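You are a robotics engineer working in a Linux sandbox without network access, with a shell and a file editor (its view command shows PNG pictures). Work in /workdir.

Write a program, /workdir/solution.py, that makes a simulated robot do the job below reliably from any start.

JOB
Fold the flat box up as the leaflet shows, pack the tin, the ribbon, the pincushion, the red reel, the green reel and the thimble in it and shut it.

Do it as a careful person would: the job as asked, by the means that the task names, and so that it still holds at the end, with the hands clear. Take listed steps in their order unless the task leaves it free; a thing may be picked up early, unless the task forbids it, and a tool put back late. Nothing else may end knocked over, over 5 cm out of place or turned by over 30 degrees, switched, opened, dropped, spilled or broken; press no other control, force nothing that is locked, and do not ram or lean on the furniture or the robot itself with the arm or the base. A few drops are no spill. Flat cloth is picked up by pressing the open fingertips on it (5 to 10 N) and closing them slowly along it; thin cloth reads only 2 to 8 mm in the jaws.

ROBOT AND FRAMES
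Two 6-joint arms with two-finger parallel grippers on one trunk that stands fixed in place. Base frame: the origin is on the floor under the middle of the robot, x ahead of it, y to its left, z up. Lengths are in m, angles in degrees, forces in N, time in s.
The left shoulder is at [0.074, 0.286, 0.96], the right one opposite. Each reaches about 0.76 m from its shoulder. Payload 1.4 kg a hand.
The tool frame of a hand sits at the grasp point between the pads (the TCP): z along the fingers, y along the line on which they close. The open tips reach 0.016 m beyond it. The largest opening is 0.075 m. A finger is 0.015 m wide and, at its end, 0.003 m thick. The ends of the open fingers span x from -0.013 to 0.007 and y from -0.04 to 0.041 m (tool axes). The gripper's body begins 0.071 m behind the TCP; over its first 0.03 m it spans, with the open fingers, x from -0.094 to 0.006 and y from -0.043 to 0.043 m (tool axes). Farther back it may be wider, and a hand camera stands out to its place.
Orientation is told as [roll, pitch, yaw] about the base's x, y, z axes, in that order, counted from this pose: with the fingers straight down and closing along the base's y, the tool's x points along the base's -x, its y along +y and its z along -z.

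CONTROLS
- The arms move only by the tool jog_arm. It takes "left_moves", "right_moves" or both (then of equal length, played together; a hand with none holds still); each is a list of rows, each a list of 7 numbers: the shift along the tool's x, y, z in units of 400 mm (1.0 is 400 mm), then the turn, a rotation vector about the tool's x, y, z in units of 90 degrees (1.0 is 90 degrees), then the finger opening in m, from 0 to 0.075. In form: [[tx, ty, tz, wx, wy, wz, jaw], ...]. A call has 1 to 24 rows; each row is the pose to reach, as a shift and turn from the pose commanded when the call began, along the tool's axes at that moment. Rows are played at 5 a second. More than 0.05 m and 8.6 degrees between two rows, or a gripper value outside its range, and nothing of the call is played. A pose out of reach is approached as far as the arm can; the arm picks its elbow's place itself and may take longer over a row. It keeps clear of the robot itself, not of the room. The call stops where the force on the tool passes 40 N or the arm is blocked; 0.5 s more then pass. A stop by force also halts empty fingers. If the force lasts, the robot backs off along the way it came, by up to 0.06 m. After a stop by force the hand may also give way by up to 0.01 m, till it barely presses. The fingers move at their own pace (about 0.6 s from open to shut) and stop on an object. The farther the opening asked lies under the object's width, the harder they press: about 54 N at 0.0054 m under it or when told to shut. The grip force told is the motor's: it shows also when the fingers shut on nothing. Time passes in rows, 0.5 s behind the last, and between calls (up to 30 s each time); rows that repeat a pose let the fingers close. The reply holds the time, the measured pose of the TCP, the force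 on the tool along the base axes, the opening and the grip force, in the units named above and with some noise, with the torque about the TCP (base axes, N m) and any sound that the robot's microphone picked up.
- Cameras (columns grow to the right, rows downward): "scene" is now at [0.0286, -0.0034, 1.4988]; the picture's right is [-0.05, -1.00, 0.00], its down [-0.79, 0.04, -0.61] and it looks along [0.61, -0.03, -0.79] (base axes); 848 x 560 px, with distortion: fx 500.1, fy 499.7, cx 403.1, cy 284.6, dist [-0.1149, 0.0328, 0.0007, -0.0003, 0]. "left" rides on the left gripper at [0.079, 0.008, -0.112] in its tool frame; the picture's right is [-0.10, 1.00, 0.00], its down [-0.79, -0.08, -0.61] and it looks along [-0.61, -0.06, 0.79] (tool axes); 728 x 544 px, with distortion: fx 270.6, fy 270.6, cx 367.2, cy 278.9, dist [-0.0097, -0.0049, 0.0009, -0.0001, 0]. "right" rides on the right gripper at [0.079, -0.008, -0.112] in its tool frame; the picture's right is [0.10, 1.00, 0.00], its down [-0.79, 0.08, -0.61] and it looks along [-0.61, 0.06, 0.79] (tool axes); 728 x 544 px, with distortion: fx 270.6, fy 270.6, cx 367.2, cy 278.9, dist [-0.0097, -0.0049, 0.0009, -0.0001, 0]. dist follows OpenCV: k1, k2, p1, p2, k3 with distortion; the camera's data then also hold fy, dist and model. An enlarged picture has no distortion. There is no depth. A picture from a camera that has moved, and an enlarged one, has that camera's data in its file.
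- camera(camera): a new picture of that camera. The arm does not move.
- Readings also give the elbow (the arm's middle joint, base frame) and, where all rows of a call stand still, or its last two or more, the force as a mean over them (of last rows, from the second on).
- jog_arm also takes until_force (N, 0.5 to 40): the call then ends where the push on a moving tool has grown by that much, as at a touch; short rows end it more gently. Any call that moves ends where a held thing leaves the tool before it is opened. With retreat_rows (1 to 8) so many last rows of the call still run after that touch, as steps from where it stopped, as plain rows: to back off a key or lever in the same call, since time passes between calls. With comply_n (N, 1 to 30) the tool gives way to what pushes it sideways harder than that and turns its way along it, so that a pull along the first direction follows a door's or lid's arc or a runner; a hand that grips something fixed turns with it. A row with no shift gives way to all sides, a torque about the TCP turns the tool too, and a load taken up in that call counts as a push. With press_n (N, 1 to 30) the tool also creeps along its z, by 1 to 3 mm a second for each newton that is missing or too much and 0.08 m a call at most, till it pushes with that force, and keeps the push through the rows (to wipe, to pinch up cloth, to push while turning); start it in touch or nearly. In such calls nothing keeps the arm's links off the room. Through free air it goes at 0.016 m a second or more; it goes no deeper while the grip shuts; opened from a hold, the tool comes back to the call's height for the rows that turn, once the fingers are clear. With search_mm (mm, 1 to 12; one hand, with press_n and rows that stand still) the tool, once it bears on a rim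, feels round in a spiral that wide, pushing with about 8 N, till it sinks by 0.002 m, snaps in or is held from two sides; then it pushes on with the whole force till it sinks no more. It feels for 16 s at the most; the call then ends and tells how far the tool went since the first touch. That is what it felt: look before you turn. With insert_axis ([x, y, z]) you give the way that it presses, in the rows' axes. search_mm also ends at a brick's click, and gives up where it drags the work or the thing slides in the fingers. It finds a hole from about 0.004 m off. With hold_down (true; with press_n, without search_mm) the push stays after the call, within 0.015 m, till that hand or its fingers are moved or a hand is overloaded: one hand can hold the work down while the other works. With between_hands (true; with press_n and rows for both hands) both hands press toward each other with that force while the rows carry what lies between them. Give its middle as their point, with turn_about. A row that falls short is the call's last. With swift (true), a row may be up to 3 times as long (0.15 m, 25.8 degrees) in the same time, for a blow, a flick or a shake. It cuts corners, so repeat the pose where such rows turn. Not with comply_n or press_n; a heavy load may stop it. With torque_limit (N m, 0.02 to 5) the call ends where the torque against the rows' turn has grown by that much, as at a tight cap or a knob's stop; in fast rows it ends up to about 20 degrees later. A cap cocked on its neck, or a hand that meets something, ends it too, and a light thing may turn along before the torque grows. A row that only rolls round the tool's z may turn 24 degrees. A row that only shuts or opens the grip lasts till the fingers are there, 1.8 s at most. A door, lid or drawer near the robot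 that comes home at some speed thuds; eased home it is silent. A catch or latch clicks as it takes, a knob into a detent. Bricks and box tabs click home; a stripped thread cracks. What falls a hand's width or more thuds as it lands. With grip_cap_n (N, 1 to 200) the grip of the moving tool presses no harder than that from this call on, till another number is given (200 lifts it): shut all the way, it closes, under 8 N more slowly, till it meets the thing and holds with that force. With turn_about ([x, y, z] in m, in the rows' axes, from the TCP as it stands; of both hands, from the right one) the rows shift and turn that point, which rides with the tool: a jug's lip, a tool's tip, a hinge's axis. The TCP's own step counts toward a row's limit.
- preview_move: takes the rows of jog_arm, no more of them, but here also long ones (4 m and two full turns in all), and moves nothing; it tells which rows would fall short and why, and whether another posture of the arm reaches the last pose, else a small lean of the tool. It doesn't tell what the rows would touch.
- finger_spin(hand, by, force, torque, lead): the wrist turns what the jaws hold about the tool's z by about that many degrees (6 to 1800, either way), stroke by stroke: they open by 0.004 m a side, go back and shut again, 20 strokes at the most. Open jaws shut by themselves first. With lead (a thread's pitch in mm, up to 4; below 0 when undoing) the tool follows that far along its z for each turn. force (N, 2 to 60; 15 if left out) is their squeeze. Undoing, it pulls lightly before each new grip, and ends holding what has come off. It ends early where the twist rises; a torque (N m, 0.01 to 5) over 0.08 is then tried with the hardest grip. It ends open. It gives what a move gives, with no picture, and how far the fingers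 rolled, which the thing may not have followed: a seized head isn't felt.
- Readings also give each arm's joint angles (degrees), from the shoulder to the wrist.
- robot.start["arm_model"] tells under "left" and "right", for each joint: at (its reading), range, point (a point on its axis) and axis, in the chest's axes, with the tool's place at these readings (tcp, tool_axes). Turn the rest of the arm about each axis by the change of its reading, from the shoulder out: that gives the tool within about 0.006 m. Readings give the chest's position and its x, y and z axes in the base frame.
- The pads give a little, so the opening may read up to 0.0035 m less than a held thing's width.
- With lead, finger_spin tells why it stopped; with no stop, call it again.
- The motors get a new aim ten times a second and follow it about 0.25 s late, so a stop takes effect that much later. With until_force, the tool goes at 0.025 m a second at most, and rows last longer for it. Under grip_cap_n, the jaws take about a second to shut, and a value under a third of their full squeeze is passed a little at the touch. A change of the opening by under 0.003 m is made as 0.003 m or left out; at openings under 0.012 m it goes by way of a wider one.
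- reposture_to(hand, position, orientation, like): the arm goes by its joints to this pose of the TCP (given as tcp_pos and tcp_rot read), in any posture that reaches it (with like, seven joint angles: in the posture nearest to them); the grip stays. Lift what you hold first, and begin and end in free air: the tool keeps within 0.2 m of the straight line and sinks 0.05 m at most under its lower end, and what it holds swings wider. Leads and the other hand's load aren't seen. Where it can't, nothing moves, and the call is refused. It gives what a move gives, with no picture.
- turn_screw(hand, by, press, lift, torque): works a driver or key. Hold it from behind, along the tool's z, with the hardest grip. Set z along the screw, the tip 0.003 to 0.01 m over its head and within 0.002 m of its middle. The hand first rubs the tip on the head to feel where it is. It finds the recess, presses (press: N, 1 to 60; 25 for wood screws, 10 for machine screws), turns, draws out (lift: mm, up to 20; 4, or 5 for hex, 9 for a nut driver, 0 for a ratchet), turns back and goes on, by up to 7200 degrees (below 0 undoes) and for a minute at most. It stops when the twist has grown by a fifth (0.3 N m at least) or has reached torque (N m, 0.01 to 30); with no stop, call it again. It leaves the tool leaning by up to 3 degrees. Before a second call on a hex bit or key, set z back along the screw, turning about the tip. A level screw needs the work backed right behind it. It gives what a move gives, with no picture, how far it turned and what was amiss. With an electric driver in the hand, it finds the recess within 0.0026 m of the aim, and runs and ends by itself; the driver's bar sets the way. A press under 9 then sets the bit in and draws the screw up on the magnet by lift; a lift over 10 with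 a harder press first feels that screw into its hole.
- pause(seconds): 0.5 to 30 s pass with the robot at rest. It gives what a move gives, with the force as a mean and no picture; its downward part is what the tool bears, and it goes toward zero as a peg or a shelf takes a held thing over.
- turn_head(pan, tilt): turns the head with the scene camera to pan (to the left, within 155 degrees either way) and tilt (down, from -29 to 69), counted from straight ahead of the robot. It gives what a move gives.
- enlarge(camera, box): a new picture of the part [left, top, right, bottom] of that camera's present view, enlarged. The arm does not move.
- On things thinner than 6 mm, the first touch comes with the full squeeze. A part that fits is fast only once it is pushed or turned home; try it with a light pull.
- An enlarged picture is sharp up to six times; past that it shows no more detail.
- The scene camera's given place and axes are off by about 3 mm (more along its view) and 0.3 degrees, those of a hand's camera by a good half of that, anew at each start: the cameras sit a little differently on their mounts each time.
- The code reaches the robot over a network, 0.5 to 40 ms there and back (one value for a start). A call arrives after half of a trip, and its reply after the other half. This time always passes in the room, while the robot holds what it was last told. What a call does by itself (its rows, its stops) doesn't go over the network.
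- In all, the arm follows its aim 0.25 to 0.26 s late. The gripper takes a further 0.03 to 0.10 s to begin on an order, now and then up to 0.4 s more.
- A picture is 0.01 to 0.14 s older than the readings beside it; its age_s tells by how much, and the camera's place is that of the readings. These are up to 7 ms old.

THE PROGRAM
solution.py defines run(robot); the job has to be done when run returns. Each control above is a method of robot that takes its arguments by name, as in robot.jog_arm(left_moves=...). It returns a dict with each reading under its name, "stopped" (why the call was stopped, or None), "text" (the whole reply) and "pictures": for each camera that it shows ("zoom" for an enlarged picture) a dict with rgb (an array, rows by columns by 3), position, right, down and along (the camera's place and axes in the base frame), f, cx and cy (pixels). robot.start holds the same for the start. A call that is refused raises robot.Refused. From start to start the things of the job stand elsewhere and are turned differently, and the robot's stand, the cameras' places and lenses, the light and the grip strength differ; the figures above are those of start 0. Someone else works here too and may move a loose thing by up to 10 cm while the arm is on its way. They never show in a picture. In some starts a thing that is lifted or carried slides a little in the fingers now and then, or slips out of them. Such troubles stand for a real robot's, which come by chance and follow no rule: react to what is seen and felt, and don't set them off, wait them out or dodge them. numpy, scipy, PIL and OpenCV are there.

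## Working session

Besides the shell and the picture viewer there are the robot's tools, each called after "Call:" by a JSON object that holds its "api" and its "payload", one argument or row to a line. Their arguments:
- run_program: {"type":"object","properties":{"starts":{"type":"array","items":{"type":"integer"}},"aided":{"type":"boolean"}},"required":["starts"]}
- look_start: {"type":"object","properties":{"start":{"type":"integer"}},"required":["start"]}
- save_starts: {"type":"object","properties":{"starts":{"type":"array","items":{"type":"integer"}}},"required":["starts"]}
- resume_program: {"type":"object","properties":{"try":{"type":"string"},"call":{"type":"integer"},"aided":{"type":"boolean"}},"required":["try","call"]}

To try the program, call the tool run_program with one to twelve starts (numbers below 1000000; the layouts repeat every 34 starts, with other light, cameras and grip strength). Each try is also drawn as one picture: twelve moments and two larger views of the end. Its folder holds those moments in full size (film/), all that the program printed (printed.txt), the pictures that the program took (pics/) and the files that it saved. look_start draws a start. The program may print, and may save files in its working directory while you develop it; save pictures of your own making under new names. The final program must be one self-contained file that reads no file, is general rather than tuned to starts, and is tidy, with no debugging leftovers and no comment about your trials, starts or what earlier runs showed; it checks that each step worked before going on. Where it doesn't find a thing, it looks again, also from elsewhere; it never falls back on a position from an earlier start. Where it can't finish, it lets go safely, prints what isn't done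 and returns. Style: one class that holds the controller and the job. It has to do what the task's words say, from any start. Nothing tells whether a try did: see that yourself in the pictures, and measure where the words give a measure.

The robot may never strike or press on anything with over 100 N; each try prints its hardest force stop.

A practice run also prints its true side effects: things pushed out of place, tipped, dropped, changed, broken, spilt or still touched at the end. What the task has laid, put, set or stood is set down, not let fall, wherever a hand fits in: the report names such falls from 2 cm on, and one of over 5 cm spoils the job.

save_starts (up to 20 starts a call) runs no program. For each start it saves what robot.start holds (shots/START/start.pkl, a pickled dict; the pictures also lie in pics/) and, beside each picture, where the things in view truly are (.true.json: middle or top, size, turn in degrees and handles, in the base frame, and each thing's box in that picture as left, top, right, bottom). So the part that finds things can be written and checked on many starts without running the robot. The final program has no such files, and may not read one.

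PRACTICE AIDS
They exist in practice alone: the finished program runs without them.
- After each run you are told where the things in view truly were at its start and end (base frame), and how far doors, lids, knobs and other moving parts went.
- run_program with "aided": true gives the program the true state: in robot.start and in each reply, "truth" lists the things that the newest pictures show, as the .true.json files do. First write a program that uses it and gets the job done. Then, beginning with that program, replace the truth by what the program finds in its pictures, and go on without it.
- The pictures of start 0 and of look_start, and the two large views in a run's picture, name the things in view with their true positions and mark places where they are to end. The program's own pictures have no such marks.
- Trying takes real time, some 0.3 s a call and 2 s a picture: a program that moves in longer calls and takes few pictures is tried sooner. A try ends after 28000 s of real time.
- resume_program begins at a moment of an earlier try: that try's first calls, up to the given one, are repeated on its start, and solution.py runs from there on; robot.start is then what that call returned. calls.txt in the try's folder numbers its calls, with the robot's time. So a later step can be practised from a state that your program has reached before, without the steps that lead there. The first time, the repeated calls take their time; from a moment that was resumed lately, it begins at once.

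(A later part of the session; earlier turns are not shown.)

```bash
cd /workdir && sed -n '1700,1801p' solution.py; grep -il 'thud' runs/091_start*/calls.txt runs/091_start*/printed.txt; cat runs/087_start249/printed.txt
```

```text
        self.travel(hand, shift(z=CARRY) @ target, height=self.headroom(hand, 0))
        self.set_down(hand, name, target)
        self.misses[name] = 0

    def clear_of_work(self, points, margin=0):
        """Whether things at these points are out of the way of the blank and of the hands that fold it."""
        def between(low, high):
            return (points[..., 0] > low - margin) & (points[..., 0] < high + margin)
        goal = shift(self.far, self.tray_y, self.box[2, 3])
        card = np.vstack([apply(blend(self.box, goal, share), SLABS[name][0][::8])
                          for name in PANELS for share in (0, 0.3, 0.6, 1)])
        limit = np.select([between(self.middle - 110, self.middle + 130), between(self.far - 190, self.inside + 170)],
                          [self.lid_y - 146, self.lid_y - 119], 90)
        off_card = np.linalg.norm(points[..., None, :] - card, axis=-1).min(-1)
        return (points[..., 1] + margin < limit) & (off_card > 42 + margin)

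    def make_room(self):
        """Moves aside the things that lie where the box is to be folded or where only the left hand gets them."""
        def in_the_way():
            return [name for name, place in self.places.items()
                    if (self.taker(name) == LEFT or not self.clear_of_work(place)) and tries[name] < 5]

        def action(count):
            name = min(in_the_way(), key=lambda name: (tries[name], self.places[name][0]))
            hand = self.taker(name)
            tries[name] += 1
            self.shift_thing(hand, name, self.pick(hand, name), lambda points: self.clear_of_work(points, 14))
        tries = dict.fromkeys(THINGS, 0)
        self.find_things()
        self.attempt('making room', lambda: not in_the_way(), action, self.find_things, 5 * len(THINGS))

    def slot(self, name):
        """The thing's place in the box, or the nearest one that the others leave free."""
        item, cells = THINGS[name], grid(ZERO, 60, 2).reshape(-1, 3)
        cells = cells[np.all(np.abs(cells[:, :2] - (0, 4)) <= np.subtract((66, 50), item.radius), axis=1)]
        return apply(inverse(self.box), self.free_place(name, apply(self.box, cells), apply(self.box, item.slot), 5))

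    def stow(self, name):
        """Puts the thing in its slot; one that the right hand reaches only just, or not, is first brought nearer."""
        hand, slot, heading = self.taker(name), self.slot(name), THINGS[name].heading
        if self.distance(hand, self.places[name]) > FARTHEST - 15 * min(2, self.misses[name]):
            return self.draw_nearer(hand, name)
        hold = self.pick(hand, name)
        if hand == LEFT or hold.slant not in SLANTS[:2]:
            return self.shift_thing(hand, name, hold, lambda points: points[:, 1] < self.lid_y - 150)
        target = slanted(slot + hold.farther * level(heading) + Z * (hold.height + CARD), heading, hold.slant[0])
        self.travel(RIGHT, shift(y=-150 - slot[1], z=CARRY - CARD) @ target, height=0)
        self.glance(RIGHT)
        self.crossed.add(name)
        over_the_wall = (-120 - slot[1], 68), (0, 66), (0, 36)
        self.move(RIGHT, *[key(shift(y=y, z=z) @ target) for y, z in over_the_wall], rest=3)
        self.settle(RIGHT, 3)
        self.set_down(RIGHT, name, target)
        self.packed[name] = slot

    def take_stock(self):
        self.stand_back()
        self.survey((), {})
        self.find_things()

    def pack(self):
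        def action(count):
            self.bring(self.middle, self.lid_y, 2.5)
            self.stow(name)
        self.bring(self.middle, self.lid_y)
        self.take_stock()
        for name in THINGS:
            self.attempt(f'packing the {name}', lambda: name in self.packed, action, self.take_stock, 8)

    # ---------------------------------------------------------------- the job

    def steps(self):
        ears = [(across, lengthwise) for lengthwise in (1, -1) for across in (-1, 1)]
        return [('finding the blank', self.get_bearings), ('making room', self.make_room),
                ('placing the blank', lambda: self.bring(self.far, self.tray_y)),
                ('the far side', lambda: self.fold_side(1)), ('the near side', lambda: self.fold_side(-1)),
                ('the ears', lambda: [self.fold_ear(*ear) for ear in ears]), ('the front wall', self.fold_front),
                ('the far wing', lambda: self.fold_wing(1)), ('the near wing', lambda: self.fold_wing(-1)),
                ('the flap', self.fold_flap), ('the back wall', self.fold_back),
                ('packing', self.pack), ('shutting', self.shut)]

    def work(self):
        """Does the steps in their order, and ends with both hands clear whatever came of them."""
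        steps = self.steps()
        try:
            while steps:
                steps[0][1]()
                del steps[0]
        except Exception as trouble:     # whatever went wrong, the hands have to end free
            print(f'{trouble}. Not done: {", ".join(name for name, _ in steps)}.')
            self.let_go()
        for hand in HANDS:
            try:
                self.park(hand, 170)
            except Failed as trouble:
                print(f'parking: {trouble}')
        if not steps:
            print('The box is folded, packed and shut.')


def run(robot):
    BoxPacker(robot).work()
making room: the fingers hold 0 mm instead of the thimble
packing the tin: stopped in row 6 (right hand): the held thing left the tool; the commanded pose is now the measured one
shutting the lid did not work. Not done: shutting.
```

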